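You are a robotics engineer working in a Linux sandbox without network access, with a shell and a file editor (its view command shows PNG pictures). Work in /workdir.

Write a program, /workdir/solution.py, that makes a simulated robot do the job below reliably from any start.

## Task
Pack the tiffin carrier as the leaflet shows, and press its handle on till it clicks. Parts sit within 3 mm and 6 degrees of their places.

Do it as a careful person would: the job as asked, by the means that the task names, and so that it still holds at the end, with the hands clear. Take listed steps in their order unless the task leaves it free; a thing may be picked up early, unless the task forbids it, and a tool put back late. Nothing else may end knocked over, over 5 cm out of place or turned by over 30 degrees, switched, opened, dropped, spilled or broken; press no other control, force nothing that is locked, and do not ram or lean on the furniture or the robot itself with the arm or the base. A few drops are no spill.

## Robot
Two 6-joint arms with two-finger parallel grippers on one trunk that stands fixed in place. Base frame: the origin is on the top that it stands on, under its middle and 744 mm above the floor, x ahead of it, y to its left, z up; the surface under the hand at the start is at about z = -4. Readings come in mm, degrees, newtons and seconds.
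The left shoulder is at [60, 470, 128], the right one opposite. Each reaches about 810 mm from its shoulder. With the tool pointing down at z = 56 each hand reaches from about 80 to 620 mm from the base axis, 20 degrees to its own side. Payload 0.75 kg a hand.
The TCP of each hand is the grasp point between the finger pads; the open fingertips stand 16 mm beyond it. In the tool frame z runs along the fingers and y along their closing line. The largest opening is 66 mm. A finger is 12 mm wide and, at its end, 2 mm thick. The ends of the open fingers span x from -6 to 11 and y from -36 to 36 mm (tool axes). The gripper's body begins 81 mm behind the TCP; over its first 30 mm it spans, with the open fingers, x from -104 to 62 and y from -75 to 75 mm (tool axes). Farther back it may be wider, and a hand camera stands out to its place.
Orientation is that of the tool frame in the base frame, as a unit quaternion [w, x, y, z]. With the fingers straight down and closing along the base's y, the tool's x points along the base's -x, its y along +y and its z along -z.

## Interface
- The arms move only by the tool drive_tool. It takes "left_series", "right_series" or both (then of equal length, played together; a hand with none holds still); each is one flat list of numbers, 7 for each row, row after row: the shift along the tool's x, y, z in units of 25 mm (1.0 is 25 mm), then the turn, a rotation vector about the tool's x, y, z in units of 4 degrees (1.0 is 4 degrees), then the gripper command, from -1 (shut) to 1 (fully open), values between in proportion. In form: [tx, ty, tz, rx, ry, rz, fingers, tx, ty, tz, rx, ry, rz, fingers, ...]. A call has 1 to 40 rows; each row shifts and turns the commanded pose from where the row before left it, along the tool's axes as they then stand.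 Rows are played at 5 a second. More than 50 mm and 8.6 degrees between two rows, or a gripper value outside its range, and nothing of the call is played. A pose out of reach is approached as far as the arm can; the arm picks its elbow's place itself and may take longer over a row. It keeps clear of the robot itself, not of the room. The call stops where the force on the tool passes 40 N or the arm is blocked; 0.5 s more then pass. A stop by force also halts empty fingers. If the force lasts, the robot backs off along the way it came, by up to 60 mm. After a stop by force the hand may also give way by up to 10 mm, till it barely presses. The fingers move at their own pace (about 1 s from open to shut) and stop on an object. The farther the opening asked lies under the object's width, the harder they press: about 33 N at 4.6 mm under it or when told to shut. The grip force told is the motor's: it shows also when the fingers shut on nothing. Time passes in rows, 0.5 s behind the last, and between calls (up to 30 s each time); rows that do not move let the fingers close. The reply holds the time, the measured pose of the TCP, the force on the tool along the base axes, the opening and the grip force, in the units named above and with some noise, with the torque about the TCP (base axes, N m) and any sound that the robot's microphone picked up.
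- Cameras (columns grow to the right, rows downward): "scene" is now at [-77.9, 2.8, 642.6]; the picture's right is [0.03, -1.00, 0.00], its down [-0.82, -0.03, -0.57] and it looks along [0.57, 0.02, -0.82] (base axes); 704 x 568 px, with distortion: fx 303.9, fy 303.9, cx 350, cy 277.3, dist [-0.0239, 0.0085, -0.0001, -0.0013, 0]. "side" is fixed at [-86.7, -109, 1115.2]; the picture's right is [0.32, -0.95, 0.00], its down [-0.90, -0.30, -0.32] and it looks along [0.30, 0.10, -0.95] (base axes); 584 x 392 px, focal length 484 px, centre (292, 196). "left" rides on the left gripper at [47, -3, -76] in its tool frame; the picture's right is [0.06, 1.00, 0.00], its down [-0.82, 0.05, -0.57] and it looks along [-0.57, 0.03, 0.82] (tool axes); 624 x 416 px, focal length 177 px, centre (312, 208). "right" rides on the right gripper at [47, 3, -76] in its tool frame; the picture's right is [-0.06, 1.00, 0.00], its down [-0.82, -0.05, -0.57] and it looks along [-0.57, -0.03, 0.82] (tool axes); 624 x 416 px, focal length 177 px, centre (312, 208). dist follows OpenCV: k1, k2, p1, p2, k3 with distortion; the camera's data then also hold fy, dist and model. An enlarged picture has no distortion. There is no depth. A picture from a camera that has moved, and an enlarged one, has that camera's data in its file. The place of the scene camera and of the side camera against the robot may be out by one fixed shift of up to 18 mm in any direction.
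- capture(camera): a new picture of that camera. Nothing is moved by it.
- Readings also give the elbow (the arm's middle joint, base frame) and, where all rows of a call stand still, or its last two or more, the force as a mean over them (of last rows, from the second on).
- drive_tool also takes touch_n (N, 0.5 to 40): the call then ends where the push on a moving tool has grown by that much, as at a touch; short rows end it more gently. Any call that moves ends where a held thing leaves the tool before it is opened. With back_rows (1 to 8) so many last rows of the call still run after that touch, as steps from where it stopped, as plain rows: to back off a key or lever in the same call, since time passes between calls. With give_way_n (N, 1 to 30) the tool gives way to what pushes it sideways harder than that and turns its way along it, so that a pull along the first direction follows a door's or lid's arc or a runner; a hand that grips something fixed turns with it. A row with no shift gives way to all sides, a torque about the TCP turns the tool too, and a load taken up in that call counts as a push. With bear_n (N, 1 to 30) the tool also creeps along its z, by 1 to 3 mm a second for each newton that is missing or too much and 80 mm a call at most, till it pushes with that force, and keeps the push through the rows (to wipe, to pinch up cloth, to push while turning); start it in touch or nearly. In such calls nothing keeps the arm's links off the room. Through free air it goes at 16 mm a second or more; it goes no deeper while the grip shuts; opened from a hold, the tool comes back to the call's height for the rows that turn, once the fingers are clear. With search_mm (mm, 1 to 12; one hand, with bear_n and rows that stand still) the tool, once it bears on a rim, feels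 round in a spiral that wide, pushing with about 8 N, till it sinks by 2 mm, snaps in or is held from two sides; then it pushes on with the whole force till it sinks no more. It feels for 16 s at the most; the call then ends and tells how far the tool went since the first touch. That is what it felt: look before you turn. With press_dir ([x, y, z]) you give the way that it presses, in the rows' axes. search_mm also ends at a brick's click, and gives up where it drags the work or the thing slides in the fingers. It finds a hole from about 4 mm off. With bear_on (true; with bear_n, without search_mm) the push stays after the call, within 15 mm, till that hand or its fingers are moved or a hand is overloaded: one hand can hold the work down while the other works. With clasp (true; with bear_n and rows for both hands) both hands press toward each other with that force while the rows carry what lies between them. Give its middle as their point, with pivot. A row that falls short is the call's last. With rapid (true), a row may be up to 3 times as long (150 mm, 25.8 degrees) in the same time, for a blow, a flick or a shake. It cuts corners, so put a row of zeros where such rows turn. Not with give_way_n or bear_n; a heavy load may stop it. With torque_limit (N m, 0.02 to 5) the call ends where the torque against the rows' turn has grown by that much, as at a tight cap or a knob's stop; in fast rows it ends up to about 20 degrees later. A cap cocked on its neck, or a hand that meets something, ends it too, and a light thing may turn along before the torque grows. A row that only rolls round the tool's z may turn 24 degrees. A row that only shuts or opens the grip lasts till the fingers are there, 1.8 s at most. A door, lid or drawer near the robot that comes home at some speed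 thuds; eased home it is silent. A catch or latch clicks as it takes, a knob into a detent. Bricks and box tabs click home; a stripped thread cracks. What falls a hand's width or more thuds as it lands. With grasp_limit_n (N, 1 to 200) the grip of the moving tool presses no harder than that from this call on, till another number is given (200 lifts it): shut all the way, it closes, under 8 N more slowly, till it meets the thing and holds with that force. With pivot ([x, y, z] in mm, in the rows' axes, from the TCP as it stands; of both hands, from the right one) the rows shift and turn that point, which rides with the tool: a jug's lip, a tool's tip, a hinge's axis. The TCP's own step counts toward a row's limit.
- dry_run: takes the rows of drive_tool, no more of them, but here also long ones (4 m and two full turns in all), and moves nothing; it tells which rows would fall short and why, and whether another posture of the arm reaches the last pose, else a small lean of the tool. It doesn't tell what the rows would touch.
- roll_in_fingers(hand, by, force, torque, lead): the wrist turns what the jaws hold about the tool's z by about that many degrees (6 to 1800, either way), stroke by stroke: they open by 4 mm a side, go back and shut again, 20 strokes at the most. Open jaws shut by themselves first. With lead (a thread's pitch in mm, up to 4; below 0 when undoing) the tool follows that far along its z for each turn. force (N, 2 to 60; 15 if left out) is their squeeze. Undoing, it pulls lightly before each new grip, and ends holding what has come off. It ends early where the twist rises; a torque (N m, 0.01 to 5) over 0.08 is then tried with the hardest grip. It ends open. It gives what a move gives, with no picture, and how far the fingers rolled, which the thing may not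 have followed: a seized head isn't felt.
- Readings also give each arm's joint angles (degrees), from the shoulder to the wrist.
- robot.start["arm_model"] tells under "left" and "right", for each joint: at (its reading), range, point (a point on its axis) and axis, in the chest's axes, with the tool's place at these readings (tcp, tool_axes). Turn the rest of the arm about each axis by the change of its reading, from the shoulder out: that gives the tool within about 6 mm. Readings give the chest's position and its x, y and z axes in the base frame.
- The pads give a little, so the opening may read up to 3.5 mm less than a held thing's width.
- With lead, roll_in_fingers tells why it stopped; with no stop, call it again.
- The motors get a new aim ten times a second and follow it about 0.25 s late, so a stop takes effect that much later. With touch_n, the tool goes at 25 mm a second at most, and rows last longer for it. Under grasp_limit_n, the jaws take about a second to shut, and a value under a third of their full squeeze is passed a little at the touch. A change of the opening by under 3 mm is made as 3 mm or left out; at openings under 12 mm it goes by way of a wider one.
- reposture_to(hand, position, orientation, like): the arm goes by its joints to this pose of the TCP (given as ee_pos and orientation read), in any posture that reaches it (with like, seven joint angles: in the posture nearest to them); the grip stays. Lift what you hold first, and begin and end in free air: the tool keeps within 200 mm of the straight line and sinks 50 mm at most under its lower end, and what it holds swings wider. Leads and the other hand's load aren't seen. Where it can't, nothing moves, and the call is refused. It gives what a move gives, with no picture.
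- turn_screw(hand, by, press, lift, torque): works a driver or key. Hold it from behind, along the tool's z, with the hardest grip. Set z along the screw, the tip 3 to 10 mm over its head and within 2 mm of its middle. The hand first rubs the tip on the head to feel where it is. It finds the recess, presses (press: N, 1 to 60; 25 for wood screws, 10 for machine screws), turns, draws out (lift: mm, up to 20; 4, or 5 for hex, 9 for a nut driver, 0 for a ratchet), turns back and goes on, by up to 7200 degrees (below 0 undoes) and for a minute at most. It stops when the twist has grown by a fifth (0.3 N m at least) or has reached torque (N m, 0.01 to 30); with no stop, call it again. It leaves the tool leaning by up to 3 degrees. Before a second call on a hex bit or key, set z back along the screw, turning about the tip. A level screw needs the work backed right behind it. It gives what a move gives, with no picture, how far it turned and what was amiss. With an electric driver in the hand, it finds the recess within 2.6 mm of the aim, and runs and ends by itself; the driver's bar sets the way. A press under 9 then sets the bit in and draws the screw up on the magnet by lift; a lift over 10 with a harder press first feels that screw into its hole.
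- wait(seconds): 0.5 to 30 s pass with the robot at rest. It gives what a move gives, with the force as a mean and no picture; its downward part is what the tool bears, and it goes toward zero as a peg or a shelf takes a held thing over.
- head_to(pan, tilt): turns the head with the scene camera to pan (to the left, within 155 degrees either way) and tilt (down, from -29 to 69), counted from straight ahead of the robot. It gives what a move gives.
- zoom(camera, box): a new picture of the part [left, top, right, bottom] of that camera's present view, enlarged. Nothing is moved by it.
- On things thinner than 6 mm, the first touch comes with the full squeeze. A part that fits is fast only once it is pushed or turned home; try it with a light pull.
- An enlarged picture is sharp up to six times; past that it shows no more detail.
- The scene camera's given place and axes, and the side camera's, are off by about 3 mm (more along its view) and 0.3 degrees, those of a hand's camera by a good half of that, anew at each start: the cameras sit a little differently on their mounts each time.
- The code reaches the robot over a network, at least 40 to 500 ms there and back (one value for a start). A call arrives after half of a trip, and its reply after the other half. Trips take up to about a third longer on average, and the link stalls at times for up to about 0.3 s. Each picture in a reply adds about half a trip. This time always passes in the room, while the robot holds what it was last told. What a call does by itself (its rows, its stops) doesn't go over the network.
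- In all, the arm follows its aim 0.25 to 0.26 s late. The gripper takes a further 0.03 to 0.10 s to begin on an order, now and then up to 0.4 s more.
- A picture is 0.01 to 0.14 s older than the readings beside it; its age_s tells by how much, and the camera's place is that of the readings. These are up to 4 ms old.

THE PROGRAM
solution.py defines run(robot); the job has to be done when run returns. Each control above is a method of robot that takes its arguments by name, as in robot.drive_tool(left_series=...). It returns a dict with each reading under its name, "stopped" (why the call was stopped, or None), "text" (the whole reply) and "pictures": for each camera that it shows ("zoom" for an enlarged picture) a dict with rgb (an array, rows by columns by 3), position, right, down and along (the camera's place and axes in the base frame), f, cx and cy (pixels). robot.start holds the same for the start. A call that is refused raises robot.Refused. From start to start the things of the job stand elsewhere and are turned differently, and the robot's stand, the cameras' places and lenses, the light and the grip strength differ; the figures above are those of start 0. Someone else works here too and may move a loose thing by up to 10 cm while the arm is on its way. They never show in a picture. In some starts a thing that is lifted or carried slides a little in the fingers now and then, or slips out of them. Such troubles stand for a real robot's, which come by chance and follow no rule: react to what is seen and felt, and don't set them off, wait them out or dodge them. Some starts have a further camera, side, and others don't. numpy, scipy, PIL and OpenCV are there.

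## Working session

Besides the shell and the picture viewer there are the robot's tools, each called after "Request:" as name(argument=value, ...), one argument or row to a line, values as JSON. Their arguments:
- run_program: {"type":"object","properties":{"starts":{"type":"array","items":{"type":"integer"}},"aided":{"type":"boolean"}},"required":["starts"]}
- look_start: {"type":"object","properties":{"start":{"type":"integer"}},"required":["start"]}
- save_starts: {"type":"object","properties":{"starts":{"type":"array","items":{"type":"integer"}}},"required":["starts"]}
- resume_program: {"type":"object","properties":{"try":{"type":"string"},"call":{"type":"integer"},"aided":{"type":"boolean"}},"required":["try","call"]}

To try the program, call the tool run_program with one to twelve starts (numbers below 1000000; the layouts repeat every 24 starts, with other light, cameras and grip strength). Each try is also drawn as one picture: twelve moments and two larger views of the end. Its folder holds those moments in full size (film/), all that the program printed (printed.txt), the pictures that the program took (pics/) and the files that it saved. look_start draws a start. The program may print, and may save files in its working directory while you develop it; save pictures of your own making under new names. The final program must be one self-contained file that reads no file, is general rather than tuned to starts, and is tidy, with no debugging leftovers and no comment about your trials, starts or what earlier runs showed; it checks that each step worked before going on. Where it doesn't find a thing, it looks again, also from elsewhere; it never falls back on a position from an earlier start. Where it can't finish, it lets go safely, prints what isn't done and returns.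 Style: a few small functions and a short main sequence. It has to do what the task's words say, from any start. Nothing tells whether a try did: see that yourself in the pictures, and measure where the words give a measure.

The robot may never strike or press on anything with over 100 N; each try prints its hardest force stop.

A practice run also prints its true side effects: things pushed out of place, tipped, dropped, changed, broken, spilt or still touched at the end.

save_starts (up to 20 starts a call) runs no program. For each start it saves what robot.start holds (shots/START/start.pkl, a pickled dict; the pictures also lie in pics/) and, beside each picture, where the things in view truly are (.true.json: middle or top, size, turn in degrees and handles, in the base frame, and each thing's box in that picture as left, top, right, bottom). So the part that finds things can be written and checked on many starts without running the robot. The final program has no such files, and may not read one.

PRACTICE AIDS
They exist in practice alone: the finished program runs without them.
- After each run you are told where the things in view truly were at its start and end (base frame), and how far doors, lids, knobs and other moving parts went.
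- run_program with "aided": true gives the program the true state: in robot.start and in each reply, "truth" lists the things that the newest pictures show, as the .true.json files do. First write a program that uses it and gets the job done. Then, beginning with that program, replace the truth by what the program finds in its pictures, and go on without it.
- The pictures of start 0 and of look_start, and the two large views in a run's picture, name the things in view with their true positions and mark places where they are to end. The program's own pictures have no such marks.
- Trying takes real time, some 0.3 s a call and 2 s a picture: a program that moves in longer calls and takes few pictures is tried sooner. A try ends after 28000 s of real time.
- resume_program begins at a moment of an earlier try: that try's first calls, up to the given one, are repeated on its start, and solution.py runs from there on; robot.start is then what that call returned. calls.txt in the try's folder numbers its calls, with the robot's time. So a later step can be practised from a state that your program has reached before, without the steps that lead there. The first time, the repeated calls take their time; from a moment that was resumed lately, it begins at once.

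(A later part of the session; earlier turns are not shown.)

Request:
run_program(
  starts=[103,47,55,53],
  aided=true,
)

```text
start 103: the program ran to its end; ended at 892 s after 517 calls; force stops 0; side effects: none; picture: runs/025_start103/film.png
truly, at the start (base frame, mm): tiffin frame middle [393.0, 67.0, 122.0], turned -73.0 degrees; yellow tiffin pot middle [274.0, -378.0, 30.0], turned -98.0 degrees; green tiffin pot middle [391.0, 307.0, 30.0], turned -105.0 degrees; blue tiffin pot middle [469.0, -260.0, 30.0], turned -136.0 degrees; pink tiffin pot middle [234.0, 530.0, 30.0], turned -140.0 degrees; chilli sauce cup middle [388.0, 467.0, 18.0], turned -50.0 degrees; tiffin lid middle [202.0, -150.0, 19.0], turned -95.0 degrees; carrying handle middle [236.0, 328.0, 30.0], turned -15.0 degrees; tiffin parts board middle [326.0, 392.0, -4.0], turned -105.0 degrees; tiffin parts board middle [377.0, -209.0, -4.0], turned -72.0 degrees; tiffin leaflet middle [601.0, 132.0, 124.0], turned -83.0 degrees
truly, at the end (base frame, mm): tiffin frame middle [393.0, 68.0, 122.0], turned -73.0 degrees; yellow tiffin pot middle [394.0, 68.0, 25.0], turned 107.0 degrees; green tiffin pot middle [394.0, 68.0, 75.0], turned -73.0 degrees; blue tiffin pot middle [394.0, 69.0, 125.0], turned -73.0 degrees; pink tiffin pot middle [394.0, 68.0, 175.0], turned 107.0 degrees; chilli sauce cup middle [394.0, 68.0, 175.0], turned 86.0 degrees; tiffin lid middle [395.0, 67.0, 214.0], turned 144.0 degrees; carrying handle middle [393.0, 68.0, 263.0], turned -73.0 degrees; tiffin parts board middle [326.0, 392.0, -4.0], turned -105.0 degrees; tiffin parts board middle [377.0, -209.0, -4.0], turned -72.0 degrees
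SEATED? yellow pot True 1.0 0.3
Setback: the left arm was stopped: stopped in row 8 (left hand): the held thing left the tool; the commanded pose is now the measured one
SEATED? green pot True 0.9 -0.3
Setback: the green pot does not sit in its place
SEATED? green pot True 0.9 -0.0
SEATED? blue pot True 1.7 -0.3
SEATED? sauce cup True 0.7 1.8
Setback: the sauce cup does not sit in its place
SEATED? sauce cup True 0.7 2.0
SEATED? sauce cup True 0.5 1.7
Setback: the sauce cup does not sit in its place
SEATED? sauce cup True 0.5 1.8
SEATED? pink pot True 0.5 -0.4
SEATED? lid True 0.4 0.7
Setback: the lid does not sit in its place
SEATED? lid True 1.6 0.6
SEATED? handle True 0.4 -0.7
Setback: the handle does not sit in its place
SEATED? handle True 0.5 -0.4
The tiffin carrier is packed, and its handle has clicked.

start 47: the program ran to its end; ended at 365 s after 314 calls; force stops 0; side effects: none; picture: runs/025_start47/film.png
truly, at the start (base frame, mm): tiffin frame middle [372.0, -48.0, 123.0], turned -90.0 degrees; yellow tiffin pot middle [341.0, -440.0, 31.0], turned 12.0 degrees; green tiffin pot middle [420.0, 171.0, 31.0], turned -100.0 degrees; blue tiffin pot middle [401.0, -267.0, 31.0], turned -73.0 degrees; pink tiffin pot middle [176.0, 330.0, 27.0], turned -84.0 degrees; chilli sauce cup middle [491.0, 269.0, 19.0], turned -32.0 degrees; tiffin lid middle [221.0, -289.0, 20.0], turned -163.0 degrees; carrying handle middle [264.0, 179.0, 31.0], turned -10.0 degrees; tiffin parts board middle [348.0, 251.0, -3.0], turned -100.0 degrees; tiffin parts board middle [338.0, -350.0, -3.0], turned -73.0 degrees; tiffin leaflet middle [620.0, -12.0, 125.0], turned -90.0 degrees
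truly, at the end (base frame, mm): tiffin frame middle [372.0, -48.0, 123.0], turned -90.0 degrees; yellow tiffin pot middle [373.0, -47.0, 26.0], turned -90.0 degrees; green tiffin pot middle [42.0, 234.0, 21.0], turned 91.0 degrees; blue tiffin pot middle [391.0, -247.0, 31.0], turned -54.0 degrees; pink tiffin pot middle [176.0, 330.0, 27.0], turned -84.0 degrees; chilli sauce cup middle [491.0, 269.0, 19.0], turned -32.0 degrees; tiffin lid middle [221.0, -289.0, 20.0], turned -163.0 degrees; carrying handle middle [264.0, 179.0, 31.0], turned -10.0 degrees; tiffin parts board middle [338.0, -350.0, -3.0], turned -73.0 degrees; tiffin parts board middle [348.0, 251.0, -3.0], turned -100.0 degrees
Setback: the yellow pot is not where it was
Setback: the right arm was stopped: stopped in row 10 (right hand): the held thing left the tool; the commanded pose is now the measured one
SEATED? yellow pot True 1.3 -0.1
Setback: the left arm was stopped: stopped in row 17 (left hand): the held thing left the tool; the commanded pose is now the measured one
Setback: the green pot is not to be seen
Setback: the green pot is not to be seen
Setback: the green pot is not to be seen
Setback: the green pot is not to be seen
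Setback: the green pot is not to be seen
Setback: the green pot is not to be seen
Setback: the green pot is not to be seen
Not done; still to be packed: green pot, blue pot, sauce cup, pink pot, lid, handle

start 55: the program ran to its end; ended at 970 s after 569 calls; force stops 0; side effects: none; picture: runs/025_start55/film.png
truly, at the start (base frame, mm): tiffin frame middle [393.0, 67.0, 130.0], turned -73.0 degrees; yellow tiffin pot middle [274.0, -378.0, 38.0], turned -98.0 degrees; green tiffin pot middle [391.0, 307.0, 38.0], turned -105.0 degrees; blue tiffin pot middle [469.0, -260.0, 38.0], turned -136.0 degrees; pink tiffin pot middle [234.0, 530.0, 38.0], turned -140.0 degrees; chilli sauce cup middle [388.0, 467.0, 27.0], turned -50.0 degrees; tiffin lid middle [202.0, -150.0, 28.0], turned -95.0 degrees; carrying handle middle [236.0, 328.0, 38.0], turned -15.0 degrees; tiffin parts board middle [377.0, -209.0, 5.0], turned -72.0 degrees; tiffin parts board middle [326.0, 392.0, 5.0], turned -105.0 degrees
truly, at the end (base frame, mm): tiffin frame middle [395.0, 69.0, 130.0], turned -74.0 degrees; yellow tiffin pot middle [396.0, 70.0, 33.0], turned 106.0 degrees; green tiffin pot middle [395.0, 69.0, 83.0], turned -74.0 degrees; blue tiffin pot middle [395.0, 70.0, 133.0], turned -73.0 degrees; pink tiffin pot middle [395.0, 70.0, 183.0], turned 106.0 degrees; chilli sauce cup middle [395.0, 69.0, 183.0], turned -80.0 degrees; tiffin lid middle [394.0, 70.0, 222.0], turned 160.0 degrees; carrying handle middle [395.0, 69.0, 271.0], turned -74.0 degrees; tiffin parts board middle [326.0, 392.0, 5.0], turned -105.0 degrees; tiffin parts board middle [377.0, -209.0, 5.0], turned -72.0 degrees
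SEATED? yellow pot True 1.2 -0.2
SEATED? green pot True 0.8 -1.0
Setback: the green pot does not sit in its place
SEATED? green pot True 0.9 -1.1
SEATED? blue pot True 0.9 -1.0
SEATED? sauce cup True 0.7 2.2
Setback: the sauce cup does not sit in its place
SEATED? sauce cup True 0.8 1.7
SEATED? sauce cup True 0.9 2.2
Setback: the sauce cup does not sit in its place
SEATED? sauce cup True 1.1 1.8
SEATED? pink pot True 0.4 -0.5
SEATED? lid True 0.7 -0.2
Setback: the lid does not sit in its place
SEATED? lid True 0.7 0.6
SEATED? handle True 0.4 -0.8
Setback: the handle does not sit in its place
SEATED? handle True 0.5 -0.5
The tiffin carrier is packed, and its handle has clicked.

start 53: the program ran to its end; ended at 1020 s after 535 calls; force stops 0; side effects: none; picture: runs/025_start53/film.png
truly, at the start (base frame, mm): tiffin frame middle [371.0, -80.0, 129.0], turned -91.0 degrees; yellow tiffin pot middle [248.0, -477.0, 37.0], turned -65.0 degrees; green tiffin pot middle [451.0, 145.0, 37.0], turned -104.0 degrees; blue tiffin pot middle [410.0, -371.0, 37.0], turned 140.0 degrees; pink tiffin pot middle [535.0, 317.0, 37.0], turned -89.0 degrees; chilli sauce cup middle [490.0, 2.0, 15.0], turned -87.0 degrees; tiffin lid middle [200.0, -252.0, 26.0], turned 13.0 degrees; carrying handle middle [296.0, 163.0, 37.0], turned -14.0 degrees; tiffin parts board middle [384.0, 228.0, 3.0], turned -104.0 degrees; tiffin parts board middle [351.0, -348.0, 3.0], turned -80.0 degrees; tiffin leaflet middle [621.0, -85.0, 131.0], turned -91.0 degrees
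truly, at the end (base frame, mm): tiffin frame middle [373.0, -77.0, 129.0], turned -91.0 degrees; yellow tiffin pot middle [374.0, -77.0, 32.0], turned 89.0 degrees; green tiffin pot middle [373.0, -78.0, 82.0], turned -91.0 degrees; blue tiffin pot middle [373.0, -77.0, 132.0], turned 89.0 degrees; pink tiffin pot middle [374.0, -78.0, 182.0], turned -91.0 degrees; chilli sauce cup middle [373.0, -77.0, 182.0], turned 91.0 degrees; tiffin lid middle [374.0, -77.0, 221.0], turned -138.0 degrees; carrying handle middle [373.0, -77.0, 270.0], turned -91.0 degrees; tiffin parts board middle [351.0, -348.0, 3.0], turned -80.0 degrees; tiffin parts board middle [385.0, 228.0, 3.0], turned -104.0 degrees
SEATED? yellow pot True 1.0 -0.8
SEATED? green pot True 1.0 -0.9
Setback: the green pot does not sit in its place
SEATED? green pot True 1.6 -0.8
Setback: the blue pot is not where it was
SEATED? blue pot True 0.3 -1.0
SEATED? sauce cup True 1.2 1.4
Setback: the sauce cup does not sit in its place
SEATED? sauce cup True 1.0 2.0
SEATED? sauce cup True 0.3 1.6
Setback: the sauce cup does not sit in its place
SEATED? sauce cup True 0.3 1.5
SEATED? pink pot True 0.8 -0.8
SEATED? lid True 0.5 0.1
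Setback: the lid does not sit in its place
SEATED? lid True 0.9 1.0
SEATED? handle True 0.4 -1.0
Setback: the handle does not sit in its place
SEATED? handle True 0.3 -0.7
The tiffin carrier is packed, and its handle has clicked.
```

```bash
cd /workdir && ls && cat src/job.py
```

```text
L.sh
M.sh
R.sh
a.png
a.txt
b.txt
bias.py
bias2.py
bias3.py
build.py
calib.py
calib2.py
cup.py
dev.py
fin.py
fin2.py
fp.py
fr.py
fr2.py
fr3.py
ih.py
ih2.py
ih3.py
ih4.py
lay.py
lid1.py
lid2.py
lid3.py
lid4.py
lid5.py
mont.py
mv.py
off.py
pics
runs
s1.py
s2.py
s3.py
s4.py
shots
solution.py
src
src_old
src_v1
src_v2
src_v3
src_v4
src_v5
start0
sub.py
t1.py
t10.py
t11.py
t12.py
t13.py
t14.py
t15.py
t16.py
t17.py
t2.py
t3.py
t4.py
t5.py
t6.py
t7.py
t8.py
t9.py
x1.py
x2.py
x3.py
x4.py
x5.py
x6.py
from det import *
from plan import *


# ---------------------------------------------------------------- the robot and what it knows of the table

CLEARLY_SEEN, SEEN, STILL_SEEN, FAINTLY_SEEN = 0.55, 0.42, 0.33, 0.25
ON_TABLE, NEARBY = (2, 2, 0.001, 0.001, 0.001, 0.7), (3, 3, 3, 0.5, 0.5, 1)
MAST = [Drum(45, (0, 600), count=24)], shift(-10)
ARM_BASE = [Drum(75, (0, 170), count=40), block((-100, 100), (-100, 100), (0, 20), 6)]


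class Cell:
    """The robot's arms and cameras, and where the things on the table were last seen."""

    def __init__(self, robot):
        self.robot, self.scene = robot, Camera(robot, "scene")
        self.arms = [Arm(robot, side) for side in ("left", "right")]
        for arm, other in zip(self.arms, self.arms[::-1]):
            arm.camera, arm.other = Camera(robot, arm.side, arm), other
        propped = [turn(angle * Z) @ turn(27 * Y) for angle in range(-20, 21, 2)]
        self.leaflet = Thing("leaflet", PANELS, attitudes=[propped], tilts=3)
        self.frame = Thing("frame", FOOT, UPRIGHTS, tilts=0.4)
        self.parts = packing_list(self.frame)
        self.loose = [self.frame, self.leaflet, *sorted(self.parts, key=lambda part: part.base is not self.frame)]

    @property
    def table(self):
        return 0.0 if self.frame.pose is None else self.frame.pose[2, 3]

    def bodies(self, *without):
        """All that is known to stand or hang over the table, but for the things and arms named."""
        things = [thing.body for thing in self.loose if thing.pose is not None and thing not in without]
        arms = [body for arm in self.arms if arm not in without for body in arm.bodies()]
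        return things + arms

    def stow(self, part):
        """Counts a packed part as one with its base from now on."""
        self.loose.remove(part)
        place = inv(part.base.pose) @ part.pose
        part.base.contents += [moved(shape, place, mute=True) for shape in part.plain + part.details]
        for arm in self.arms:
            arm.sounds = ""

    def latched(self, part):
        return part is self.parts[-1] and any(word in arm.sounds for arm in self.arms for word in ("click", "snap"))

    def planner(self, arm, part=None):
        fixed = [MAST] + [(ARM_BASE, shift(*each.shoulder[:2])) for each in self.arms]
        floor = min(self.table + BOARD, cloud([part.body])[:, 2].min() if part else np.inf)
        return Planner(arm, fixed + self.bodies(arm, part), floor)

    def travel(self, arm, pose):
        """Takes a hand to a pose by a way that is clear of everything."""
        opening = max(arm.opening, arm.fingers)
        risk, path = self.planner(arm, arm.load).route(arm.angles, pose, opening, arm.load, arm.hold)
        log('travel', arm.side, pose[:3, 3], 'risk', risk, arm.angles, arm.joints(pose))  # dev
        if risk >= 1:
            raise Trouble(f"the {arm.side} arm has no clear way")
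        arm.follow(path, 30 if arm.load else 42)

    def park(self, arm):
        pose = leaning((330, 470 * arm.sign, 300), 0, 0)
        if norm((pose - arm.pose)[:3, 3]) > 40:
            self.travel(arm, pose)

    def turn_head(self, pan):
        self.robot.head_to(pan=pan, tilt=55)
        self.scene.note(self.robot.capture(camera="scene"))

    def inspect(self, thing, camera, guess):
        """Looks closely whether the thing stands at the guess."""
        known = guess is thing.pose
        inside = known and thing in self.parts and thing.over_base()
        view, others = camera.look(cloud([(thing.shapes, guess)]), 30), self.bodies(thing)
        fit = Fit(thing.shapes, guess, [view], ON_TABLE, others, 3) if known and thing is self.frame else None
        if not fit or fit.support < SEEN:
            fit and show('still?', thing, fit)  # dev
            fit = recognise(thing, [guess], [view], others, 90)
        colour = 1 if inside or not thing.paint else painted(thing, fit.pose, view)
        show('inspect', thing, fit, colour)  # dev
        if fit.support > SEEN and colour > 0.35:
            for part in self.parts:
                if part.base is thing and part.over_base():
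                    part.pose = fit.pose @ inv(thing.pose) @ part.pose
            thing.pose = fit.pose
            return True

    def seek(self, thing, camera, views, closely):
        """Looks for a thing where it last stood, then all over the views."""
        if thing.pose is not None:
            scores = [] if closely else [score for view in views for score, _ in sweep(view, thing, [thing.pose], 4)]
            if max(scores, default=0) > 0.2 or self.inspect(thing, camera, thing.pose):
                return True
        return any(self.inspect(thing, camera, guess) for guess in self.guesses(thing, views))

    def guesses(self, thing, views):
        """The likeliest poses of a thing on the free parts of the table."""
        tiles = np.array(list(product(range(130, 600, 140), range(-630, 631, 140), [self.table])))
        taken = [pose for _, pose in self.bodies(thing, self.leaflet, *self.arms)]
        for attitudes in thing.attitudes:
            found = []
            for view in views:
                poses = [shift(*tile) @ attitude for tile in tiles[view.shows(tiles, -40)] for attitude in attitudes]
                found += sweep(view, thing, poses, 72)
            free = [(score, pose) for score, pose in found if all(norm((pose - other)[:2, 3]) > 45 for other in taken)]
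            yield from best_places(free, 3, 25)

    def survey(self, *wanted):
        """Notes where things stand now; for those wanted, it also looks from elsewhere."""
        missing = [thing for thing in self.loose if all(thing is not arm.load for arm in self.arms)]
        for camera, pan in [(self.scene, pan) for pan in (0, 25, -25)] + [(arm.camera, 0) for arm in self.arms]:
            if pan:
                self.turn_head(pan)
            views = camera.overview()
            unseen = [thing for thing in missing if not self.seek(thing, camera, views, thing in wanted)]
            missing = [thing for thing in unseen if thing in wanted]
            if pan:
                self.turn_head(0)
            if not missing:
                return
        raise Trouble(f"the {missing[0].name} is not to be seen")

    def sight(self, arm, thing, within):
        """Learns from the hand's camera where the hand truly is against a thing that has been found."""
        view, others = arm.camera.look(cloud([thing.body]), 30), self.bodies(thing)
        fit = locate(thing, view, others, (arm.load or thing).wobble, widely=within > 10)
        if thing is self.frame and within < 10:
            views = [arm.camera.look(cloud([(shapes, fit.pose)]), 10) for shapes in (UPRIGHTS[1::2], FOOT)]
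            fit = Fit(thing.shapes, fit.pose, views, (15, 15, 15, 3, 3, 3), others, 4)
        true = thing.pose @ inv(fit.pose) @ arm.pose
        show('sight', thing, fit, (true - arm.pose)[:3, 3], rotvec(inv(arm.pose) @ true))  # dev
        if fit.support < SEEN or norm((true - arm.pose)[:3, 3]) > within:
            raise Trouble(f"the {thing.name} is not where it was")
        arm.mend(true)

    def watch(self, arm):
        """Sets a free hand where its camera looks along the frame's uprights, as a second eye."""
        heading = wrap(bearing(self.frame.pose[:2, 0]) - 90, 180) - 65 * arm.sign
        arm.fingers = 66
        self.travel(arm, shift(*self.frame.pose[:3, 3]) @ turn(heading * Z) @ leaning((-175, 0, 385), 0, 37))
        self.sight(arm, self.frame, 40)

    def track(self, arm, part, afresh=False):
        """Measures the part that an arm is placing, and the base that it is going into."""
        camera = arm.other.camera if part.base is self.frame else arm.camera
        near, whole = camera.look(cloud([part.body]), 35 if afresh else 20), camera.look(cloud([part.base.body]), 10)
        self.track_part(part, near, afresh)
        self.track_base(part.base, [near, whole])
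        if part.play < 1:
            self.cross_check(part, near.eye)
        log('  misfit', (inv(part.base.pose) @ part.pose)[:3, 3], min((rotvec(inv(part.base.pose) @ part.pose @ spin) for spin in part.turns), key=norm))  # dev

    def track_part(self, part, view, afresh):
        """The farther a part seems to be from where the hand should have it, the more clearly it has to be seen."""
        others = self.bodies(part)
        fit = Fit(part.shapes, part.pose, [view], [5] * 3 + [part.wobble] * 3, others, 4)
        if afresh or fit.support < SEEN:
            other = recognise(part, acquire(part, view, others, part.wobble), [view], others, 30)
            log('  wide', fit.support, other.support, (other.pose - fit.pose)[:3, 3])  # dev
            fit = other if other.support > fit.support + 0.02 else fit
        show('track', part, fit)  # dev
        jump = norm((fit.pose - part.pose)[:3, 3])
        if fit.support < np.interp(jump, (3, 12), (FAINTLY_SEEN, SEEN)) or part.base is not self.frame and jump > 10:
            raise Trouble(f"the {part.name} is not seen over the {part.base.name}")
        part.pose = fit.pose

    def track_base(self, base, views):
        others = self.bodies(base)
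        fit = Fit(base.shapes, base.pose, views, ON_TABLE if base is self.frame else NEARBY, others, 4)
        if fit.support < CLEARLY_SEEN and base is not self.frame:
            log('  widebase', fit.support)  # dev
            guess = locate(base, views[-1], others, 0.5).pose
            fit = best_fit([fit, Fit(base.shapes, guess, views, NEARBY, others, 2)])
        show(' base', base, fit, (fit.pose - base.pose)[:3, 3], rotvec(fit.pose @ inv(base.pose)))  # dev
        if fit.support < STILL_SEEN:
            raise Trouble(f"the {base.name} is not where it was")
        base.pose = fit.pose

    def cross_check(self, part, eye):
        """Sets a part's distance from the eye that has measured it right by the scene camera, which looks across."""
        view, place = self.scene.look(cloud([part.body]), 40), part.pose[:3, 3]
        fits = [Fit(thing.shapes, thing.pose, [view], (2, 2, 2, 1, 0.3, 1), self.bodies(thing), 3)
                for thing in (part, part.base)]
        gap = fits[0].pose[:3, 3] - apply(fits[1].pose @ inv(part.base.pose), place)
        ray, across = unit(place - eye), unit(np.cross(place - view.eye, Z))
        show(' cross', part, fits[0], gap, ray * (gap @ across) / (ray @ across))  # dev
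        show(' cross', part.base, fits[1], apply(fits[1].pose @ inv(part.base.pose), place) - place)  # dev
        if min(fit.support for fit in fits) > STILL_SEEN:
            part.pose = shift(*ray * (gap @ across) / (ray @ across)) @ part.pose


# ---------------------------------------------------------------- the steps of the job

def get_ready(cell):
    """Draws both hands back from over the table, finds the frame and learns from it where the hands truly are."""
    for arm in cell.arms:
        arm.move(shift(z=30) @ arm.drawn_in(arm.pose, 60), 25, tries=1)
        cell.park(arm)
    cell.turn_head(0)
    cell.survey(cell.frame)
    for arm in cell.arms:
        cell.watch(arm)
        cell.park(arm)


def approach(cell, arm, part, grasp):
    """Brings the open hand before a part, finding its way by its own camera."""
    arm.fingers = part.opening
    cell.travel(arm, part.pose @ grasp @ BACK)
    cell.sight(arm, part, 30)
    arm.move(part.pose @ grasp @ shift(z=-30))
    cell.sight(arm, part, 8)


def check_hold(arm):
    arm.load.pose = arm.pose @ arm.hold
    if not arm.holds():
        raise Trouble(f"the {arm.load.name} is not between the fingers")


def lift(arm):
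    for pose in arm.load.way_up(arm, arm.pose):
        arm.move(pose, 12, within=5)
    check_hold(arm)


def pick(arm, part, grasp):
    arm.move(part.pose @ grasp, 8, within=1.2)
    arm.load, arm.hold = part, inv(arm.pose) @ part.pose
    arm.grip(0, grasp_limit_n=part.squeeze)
    check_hold(arm)
    lift(arm)


def let_go(arm):
    opening, arm.load, arm.hold = min(66, max(arm.opening, arm.load.width) + 12), None, None
    arm.ease()
    arm.grip(opening)
    arm.move(arm.pose @ BACK, 10, tries=1)


def measure(cell, arm, afresh=False):
    """Sees how the held part lies in the fingers and over its base."""
    check_hold(arm)
    cell.track(arm, arm.load, afresh)
    log('  inhand', (inv(arm.load.pose) @ arm.pose)[:3, 3], (arm.load.pose - arm.pose @ arm.hold)[:3, 3], rotvec(arm.load.pose @ inv(arm.pose @ arm.hold)))  # dev
    arm.hold = inv(arm.pose) @ arm.load.pose


def line_up(cell, arm, spin, height):
    """Holds the part at a height over its base, and sets it right till the pictures show it in line."""
    part = arm.load
    for attempt in range(6):
        way = [part.aim(arm, spin @ inv(arm.hold), z) for z in (*part.stops, part.seat) if z <= height]
        if cell.planner(arm, part).straight(way, part.width) >= 1:
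            raise Trouble(f"the {part.name} has turned too far in the fingers")
        arm.move(part.aim(arm, spin @ inv(arm.hold), height), 10, within=0.6 * part.play)
        measure(cell, arm)
        if part.misfit() < part.play * (1 + attempt / 8):
            return
    raise Trouble(f"the {part.name} does not come into line")


def set_down(cell, arm, spin):
    """Takes the part from its last stop down onto its seat; where it catches, it is raised and lined up again."""
    part = arm.load
    for _ in range(3):
        line_up(cell, arm, spin, part.stops[-1])
        for _ in range(3):
            arm.push(part.aim(arm, spin @ inv(arm.hold), part.seat - 3))
            measure(cell, arm)
            if not 1.5 < part.height() < 8:
                break
        arm.ease()
        if part.height() < 2.5:
            return
    raise Trouble(f"the {part.name} does not go down")


def lower(cell, arm, part, spin):
    """Brings the part over its base and down into it, turned by spin."""
    cell.travel(arm, part.aim(arm, spin @ inv(arm.hold)))
    if part.base is not cell.frame:
        check_hold(arm)
        cell.sight(arm, part.base, 30)
    measure(cell, arm, afresh=part.base is cell.frame)
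    for height in part.stops[:-1]:
        line_up(cell, arm, spin, height)
    set_down(cell, arm, spin)
    if part.misfit() > max(part.play, 1.3):
        line_up(cell, arm, spin, part.seat + 1)


def pack(cell, part):
    """Puts one part into its place and sees that it sits there."""
    if cell.latched(part):
        return
    cell.survey(part, part.base)
    arms = sorted(cell.arms, key=lambda arm: -arm.sign * part.pose[1, 3])
    arm, grasp, spin = choose_hand([cell.planner(arm, part) for arm in arms], part)
    part.tried.append(grasp)
    if part.base is cell.frame:
        cell.watch(arm.other)
    approach(cell, arm, part, grasp)
    if part.over_base():
        cell.track(arm, part)
        if part.seated():
            return
        cell.sight(arm, part, 30)
    else:
        part.home = part.pose
    pick(arm, part, grasp)
    if part.base is cell.frame:
        cell.sight(arm.other, cell.frame, 8)
    lower(cell, arm, part, spin)
    let_go(arm)
    cell.track(arm, part)
    if not part.seated():
        raise Trouble(f"the {part.name} does not sit in its place")


def press_home(cell, handle):
    """Presses on the handle's grip, which lies in the gap between the fingertips, harder and harder till it clicks."""
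    if cell.latched(handle):
        return
    cell.survey(handle, cell.frame)
    arm, touch = choose_touch([cell.planner(arm, handle) for arm in cell.arms], handle)
    log('===== press', arm.side, 180 - tilt(touch))  # dev
    approach(cell, arm, handle, touch)
    arm.grip(7, grasp_limit_n=200)
    arm.move(handle.pose @ shift(z=8) @ touch, 8, within=1)
    for _ in range(18):
        height = (inv(handle.pose) @ arm.pose @ inv(touch))[2, 3]
        arm.push(handle.pose @ shift(z=max(-22, height - 6)) @ touch)
        if cell.latched(handle):
            break
    arm.ease()
    arm.move(handle.pose @ shift(z=30) @ touch, tries=1)
    if not cell.latched(handle):
        raise Trouble("the handle has not clicked")


def put_back(cell, arm):
    """Sets a held part down where it came from, or else straight below."""
    part = arm.load
    arm.grip(0)
    if not cell.latched(part):
        with suppress(Trouble):
            check_hold(arm)
            if part.over_base():
                lift(arm)
            cell.survey()
            cell.travel(arm, shift(z=85) @ part.home @ inv(arm.hold))
        with suppress(Trouble):
            check_hold(arm)
            arm.move(part.landed() @ inv(arm.hold), 8, tries=2)
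    part.pose = part.landed()
    let_go(arm)


def back_off(cell):
    """Gets the hands empty and out of the way."""
    for arm in cell.arms:
        with suppress(Trouble, cell.robot.Refused):
            arm.ease()
            if arm.load:
                put_back(cell, arm)
            elif min(cell.planner(arm).gaps(*arm.bodies()[0])) < 20:
                arm.move(arm.pose @ shift(z=-50), tries=1)
    for arm in cell.arms:
        with suppress(Trouble, cell.robot.Refused):
            cell.park(arm)


def persist(step, cell, *things):
    """Does a step, beginning it anew where something goes wrong; tells whether it worked."""
    checkpoint(cell)  # dev
    for _ in range(8):
        try:
            step(cell, *things)
            return True
        except (Trouble, cell.robot.Refused) as trouble:
            print(f"Setback: {trouble}")
            log('TROUBLE', trouble)  # dev
        finally:
            back_off(cell)
    return False


def run(robot):
    robot = Counting(robot)  # dev
    cell = Cell(robot)
    handle = cell.parts[-1]
    if not persist(get_ready, cell):
        return print("Not done: nothing is packed.")
    for number, part in enumerate(cell.parts):
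        if not persist(pack, cell, part):
            return print("Not done; still to be packed:", ", ".join(left.name for left in cell.parts[number:]))
        if part is not handle:
            cell.stow(part)
    if not persist(press_home, cell, handle):
        return print("Not done: all is packed, but the handle has not clicked.")
    print("The tiffin carrier is packed, and its handle has clicked.")
```

```bash
cd /workdir && cat src/parts.py src/det.py
```

```text
from vis import *


# ---------------------------------------------------------------- the carrier's parts

LUG = [(9.45, -8.4), (12.7, -8.4), (12.7, -20.9), (12, -20.9), (9.45, -15.2)]
POT = [Bead(53.55, 1.86, 1.35), Drum(54.97, (-48.8, -2.7), rims=[0], count=90), Drum(48.5, (-56.4, -48.8), rims=[0])]
LUGS = [Hull([(i * x, j * y, z) for x in (54.6, 68) for y, z in LUG], 2.2) for i in SIDES for j in SIDES]
WELL = [Drum(radius, (-45.5, -35.5), rims=[1], count=50) for radius in (22.4, 25.6)]
CUP = [Drum(21.87, (27.1, 33.1)), Drum(20.95, (1.1, 27.1), rims=[0])]
LID = [Flange(54.85, (7, 10.4), count=110), Drum(48.2, (0, 7), rims=[0]), Drum(12.3, (18.5, 35.5), count=40)]

FOOT = [Drum(65.83, (0, 5.1), count=100), Drum(54.8, (5.1, 11.85), count=100),
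        Drum(51.85, (5.1, 11.85), rims=[1], count=100)]
STRIP = block((-1.4, 1.4), (-7.95, 7.95), (5.1, 243), 4)
TIP = Hull([(i * x, j * y, z) for i in SIDES for j in SIDES
            for x, y, z in ((1.4, 6.1, 243), (1.4, 6.1, 259.6), (0, 4.8, 261.1))], 1.5)
UPRIGHTS = [moved(shape, shift(59.45 * i)) for i in SIDES for shape in (STRIP, TIP)]

GRIP = shift(z=48) @ turn(90 * Y)
HANDLE = [block((-70, 70), (-13.05, 13.05), (0, 7.9)),
          Drum(8.87, (-27.9, 27.9), GRIP, rims=[]), Drum(7, (-29.9, 29.9), GRIP, count=12),
          *[block((57.3 * i, 61.6 * i), (-6.7, 6.7), (7.4, 7.9), 1.5) for i in SIDES],
          *[Drum(2.9, (8, 36), shift(44.95 * i), rims=[], count=40) for i in SIDES]]

PANELS = [block((-1, 0), (y, y + 100), (z, z + 134.5), 6) for y in (-200, -100, 0, 100) for z in (9, 143.5)]
TIPS, BOARD, HOVER = 261, 10, 26  # heights of the uprights, of the parts' boards and of a part waiting over its base
POT_PAINTS = dict(yellow=(50, 18, 0.3), green=(110, 30, 0.2), blue=(212, 35, 0.1), pink=(4, 18, 0.25))


class Thing:
    """Something on the table.

    It is first sought by its plain shapes, in each of its attitudes, and by its paint (the drum that has it, hue,
    spread of hue, least saturation, most brightness); the details then tell how it is turned. A picture from afar may
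    tilt it by about tilts, one from a hand by about wobble (degrees).
    """

    def __init__(self, name, plain, details=(), attitudes=([np.eye(4)],), paint=None, tilts=5, wobble=3):
        self.name, self.plain, self.details = name, list(plain), list(details)
        self.attitudes, self.paint, self.tilts, self.wobble = attitudes, paint, tilts, wobble
        self.contents, self.pose = [], None

    @property
    def shapes(self):
        return self.plain + self.details + self.contents

    @property
    def body(self):
        return self.shapes, self.pose


class Part(Thing):
    """A thing to be packed.

    It looks the same at each of its turns. The fingers come open by opening, and it is width thick between them.
    It goes into base, to the height seat, and is lined up within play at each of the heights stops on its way down.
    Its home is where it was last picked up from the table.
    """

    def __init__(self, *looks, turns, grasps, opening, width, base, seat, stops, play=1.5, squeeze=200, **more):
        super().__init__(*looks, **more)
        self.turns = [turn(angle * Z) for angle in turns]
        self.grasps, self.opening, self.width, self.squeeze = grasps, opening, width, squeeze
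        self.base, self.seat, self.stops, self.play = base, seat, stops, play
        self.home, self.tried = None, []

    def over_base(self):
        return self.home is not None and norm((self.pose - self.base.pose)[:2, 3]) < 40

    def height(self):
        """How far it is above its seat."""
        return (inv(self.base.pose) @ self.pose)[2, 3] - self.seat

    def misfit(self):
        """The more of how far (mm) it is off the axis of its base and how far (degrees) it is turned from its place."""
        pose = inv(self.base.pose) @ self.pose
        keyed = len(self.turns) == 2 and pose[2, 3] < TIPS + 50
        return max(norm(pose[:2, 3]), min(norm(rotvec(pose @ spin)) for spin in self.turns) if keyed else tilt(pose))

    def seated(self):
        return self.misfit() < 2.8 and abs(self.height()) < 2.5

    def aim(self, arm, grasp, height=None):
        """The tool's pose that holds it at a height over its base, or else hovering just short of it.

        Well above the tips, its turn is free; there it is turned to spare an arm that is near the end of its reach.
        """
        if height is None:
            return arm.drawn_in(self.aim(arm, grasp, self.stops[0] + HOVER), 15)
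        place = self.base.pose @ shift(z=height)
        tool = place @ grasp
        leeway = max(0, height - TIPS - 30) / 3 * np.clip((55 - arm.joints(tool)[2]) / 20, 0, 1)
        askew = wrap(bearing(tool[:3, 3] - arm.shoulder) - bearing(tool[:3, 2]))
        return place @ turn(np.clip(askew, -leeway, leeway) * Z) @ grasp

    def way_up(self, arm, tool):
        """The poses by which the tool lifts it: out of its base, or else to the level, unless it lay on its side."""
        if not self.over_base():
            return [shift(z=85) @ (levelling(self.pose) if tilt(self.pose) < 30 else np.eye(4)) @ tool]
        now = self.seat + self.height()
        grasp = inv(self.base.pose @ shift(z=now)) @ tool
        return [self.aim(arm, grasp, height) for height in self.stops[1::-1] if height > now] + [self.aim(arm, grasp)]

    def landed(self):
        """Where it comes to rest straight below."""
        return shift(z=-self.height() if self.over_base() else (self.home - self.pose)[2, 3]) @ self.pose


def either_way(grasps):
    return [grasp @ turn(roll * Z) for grasp in grasps for roll in (0, 180)]


def pot(colour, frame, tier):
    """A pot is pinched by its wall, at a slant that takes the hand down between the uprights."""
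    seat = 62 + 50 * tier
    pinches = [turn(side * angle * Z) @ leaning((53.5, 3.5 * side, (lean - 48) / 5), -90 * side, lean)
               for side, angle, lean in product(SIDES, (36, 42, 48, 52), (36, 42, 48, 54))]
    grasps = [pinch @ shift(-2.5) for pinch in either_way(pinches)]
    stops = [TIPS + 64, TIPS + 30, *np.linspace(TIPS - 10, seat + 14, max(2, 4 - tier))]
    return Part(colour + " pot", POT, LUGS, [[shift(z=BOARD + 55)]], (POT[1], *POT_PAINTS[colour]),
                turns=(0, 180), grasps=grasps, opening=40, width=4, base=frame, seat=seat, stops=stops)


def sauce_cup(base):
    """The cup is taken gently by its cap and stood in the well of a pot."""
    grasps = [leaning((0, 0, 28), 0, lean) @ shift(-1, 0, -10) for lean in (0, 10, 20, 30)]
    return Part("sauce cup", CUP, [], [[shift(z=BOARD - 2)]], (Drum(21, (0, 24)), 4, 25, 0.6, 140),
                turns=range(0, 360, 15), grasps=grasps, opening=64, width=42, base=base, seat=-45.5, stops=[15, -24],
                play=1, squeeze=12, tilts=0.3, wobble=0.5)


def top_lid(frame):
    """The lid is taken by its knob."""
    grasps = [leaning((0, 0, 33), 0, lean) @ shift(-1, 0, -6) for lean in (20, 30, 40, 50)]
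    return Part("lid", LID, [], [[shift(z=BOARD - 2)]], (Drum(5, (24, 35)), 135, 70, 0.1, 120),
                turns=range(0, 360, 10), grasps=grasps, opening=50, width=25, base=frame, seat=205,
                stops=[TIPS + 15, 222], play=1.2)


def carrying_handle(frame):
    """The handle, which may stand or lie on its side, is taken by its grip."""
    stands = [shift(z=BOARD - 2) @ turn(angle * Z) for angle in range(0, 180, 6)]
    lies = [shift(z=16) @ turn(angle * Z) @ turn(92 * X) for angle in range(0, 360, 6)]
    grasps = [shift(z=48) @ turn(roll * X) @ leaning((0, 0, 0), 0, lean) @ shift(-1, 0, -2 if abs(roll) < 80 else -10.5)
              for roll in (-95, -85, *range(-45, 46, 15), 85, 95) for lean in (0, 15, 30, 45)]
    return Part("handle", HANDLE, [], [stands, lies], (HANDLE[1], 15, 30, 0.3, 100),
                turns=(0, 180), grasps=either_way(grasps), opening=38, width=17, base=frame, seat=245.5,
                stops=[TIPS + 6], play=0.8)


def packing_list(frame):
    """The parts in the leaflet's order."""
    yellow, green, blue, pink = [pot(colour, frame, tier) for tier, colour in enumerate(POT_PAINTS)]
    pink.details += WELL
    return [yellow, green, blue, sauce_cup(pink), pink, top_lid(frame), carrying_handle(frame)]
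from parts import *


# ---------------------------------------------------------------- finding things in pictures

@lru_cache(2)
def edge_maps(view):
    """For each of twelve directions, how much more clearly than its surroundings each pixel has an edge that way."""
    dy, dx = np.gradient(np.log(view.rgb + 20), axis=(0, 1))
    field = ndimage.gaussian_filter(((dx + 1j * dy) ** 2).sum(2), 0.8)
    strength, angle, maps = abs(field) / (abs(field) + 0.004), np.angle(field), []
    for k in range(12):
        clear = cv2.dilate(strength * np.exp(-5 - 5 * np.cos(angle - k * np.pi / 6)), np.ones((3, 3)))
        maps.append(np.pad((cv2.GaussianBlur(clear, (0, 0), 1) - cv2.blur(clear, (31, 31)))[1:-1, 1:-1], 1))
    return np.float32(maps)


def paint_map(view, hue, spread, saturation, brightness=999):
    h, s, v = cv2.split(cv2.cvtColor(view.rgb, cv2.COLOR_RGB2HSV))
    match = np.exp(-0.5 * (wrap(h - hue) / spread) ** 2) * np.minimum(1, s / saturation) ** 2
    return cv2.dilate(match / (1 + (v / brightness) ** 6), np.ones((3, 3)))


def painted_points(thing, pose, eye):
    place = pose @ thing.paint[0].pose
    return apply(place, thing.paint[0].face(apply(inv(place), eye)))


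def painted(thing, pose, view):
    """How well, from 0 to 1, the picture has the thing's colour where the thing would be."""
    pixels = view.pixels(painted_points(thing, pose, view.eye))
    return view.sample(pixels[None], paint_map(view, *thing.paint[1:])).mean()


def sweep(view, thing, poses, span, others=()):
    """Where the picture looks like the thing: pairs of score and pose, from the poses shifted sideways by up to span.

    Given the other bodies, it goes by all that they leave in view of the thing; else by its plain shapes and paint.
    """
    paint = paint_map(view, *thing.paint[1:]) if thing.paint and not others else None
    steps = np.array(list(product(range(-span, span, 4), range(-span, span, 4), [0])))
    local_steps, found = np.float32(steps @ view.pose[:3, :3]).T[:, None], []

    def cells(points):
        local = np.float32(apply(inv(view.pose), points)).T[..., None] + local_steps
        pixels = local[:2] / np.maximum(local[2], 1) * view.f
        return [np.clip(pixels[i] + view.centre[i] + 0.5, 0, view.size[i] - 1).astype(int) for i in (1, 0)]

    for pose in poses:
        rows = edges_seen(thing.shapes if others else thing.plain + thing.contents, pose, view.eye, others)
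        rows = rows[:: len(rows) // 70 + 1]
        points = apply(pose, rows[:, :3])
        along = view.pixels(points + rows[:, 3:6] @ pose[:3, :3].T) - view.pixels(points)
        directions = np.rint(bearing(along.T) / 15).astype(int)[:, None] % 12
        score = edge_maps(view)[(directions, *cells(points))].sum(0) / (len(rows) + 1)
        if paint is not None:
            score *= paint[tuple(cells(painted_points(thing, pose, view.eye)))].mean(0)
        peaks = ndimage.maximum_filter(score.reshape(span // 2, -1), 9).ravel()
        found += [(score[i], shift(*steps[i]) @ pose) for i in np.flatnonzero((score == peaks) & (score > 0.13))]
    return found


def best_places(found, count, apart=0):
    best = []
    for _, pose in sorted(found, key=lambda item: -item[0]):
        if len(best) < count and all(norm((pose - other)[:3, 3]) >= apart for other in best):
            best.append(pose)
    return best


def best_fit(fits):
    return max(fits, key=lambda fit: fit.support)


def recognise(thing, guesses, views, others, turned):
    """The best fit from rough guesses, which may be turned wrongly about the thing's axis by up to so many degrees."""
    slack, plain = (15, 15, 15, thing.tilts, thing.tilts, 5), thing.plain + thing.contents
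    fit = best_fit(Fit(plain, guess, views, slack, others, 7) for guess in guesses)
    if not thing.details:
        return fit

    def promise(pose):
        details = outlines(views, thing.details, pose, [(plain, pose), *others], 2)
        return sum((outline.pull(pose, 0.7)[1] - 0.35) @ outline.length for outline in details)

    guesses = sorted((fit.pose @ turn(angle * Z) for angle in range(-turned, turned + 1, 2)), key=promise)
    return best_fit(Fit(thing.shapes, guess, views, slack, others, 2.5) for guess in guesses[-3:])


def acquire(thing, view, others, wobble):
    """Rough guesses at the pose of a thing that is within some centimetres of where it is thought to be."""
    small = view.resized(min(1, 0.6 / view.scale(thing.pose[:3, 3])))
    leans = np.linspace(-5, 5, 5) if wobble > 1 else [0]
    poses = [shift(z=z) @ thing.pose @ turn((x, y, 0)) for x, y, z in product(leans, leans, range(-24, 25, 12))]
    return [thing.pose] + best_places(sweep(small, thing, poses, 48, others), 8)


def locate(thing, view, others, wobble, widely=True):
    """The best fit to a view from a hand, whose own place is known only roughly."""
    guesses = acquire(thing, view, others, wobble) if widely else [thing.pose]
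    return best_fit(Fit(thing.shapes, guess, [view], [15] * 3 + [wobble] * 3, others, 7) for guess in guesses)


class Camera:
    """The scene camera, or the camera on an arm's hand."""

    def __init__(self, robot, name, arm=None):
        self.robot, self.name, self.arm = robot, name, arm
        self.note(robot.start)

    def note(self, reply):
        self.whole = View(reply["pictures"][self.name], inv(self.arm.reading) if self.arm else np.eye(4))

    def zoom(self, box):
        reply = self.robot.zoom(camera=self.name, box=np.ravel(box).astype(int).tolist())
        TRUTH.update({t['name']: t for t in reply.get('truth', [])})  # dev
        View.count += 1  # dev
        return View(reply["pictures"]["zoom"], self.arm.pose @ inv(self.arm.reading) if self.arm else np.eye(4))

    def look(self, points, margin=20):
        """An enlarged picture of these points, with a margin (mm) round them."""
        points, size = apply(inv(self.arm.pose), points) if self.arm else points, self.whole.size
        pixels, margin = self.whole.pixels(points), margin * np.median(self.whole.scale(points))
        corners = np.clip([pixels.min(0) - margin, pixels.max(0) + margin], 0, size)
        half = size / 2 * max(1 / 6, *(corners[1] - corners[0]) / size)
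        middle = np.clip(corners.mean(0), half, size - half)
        return self.zoom([middle - half, middle + half])

    def overview(self):
        return [self.zoom(self.whole.size * box) for box in ([(0, 0.21), (0.58, 0.79)], [(0.42, 0.21), (1, 0.79)])]


TRUTH = {}  # dev
```

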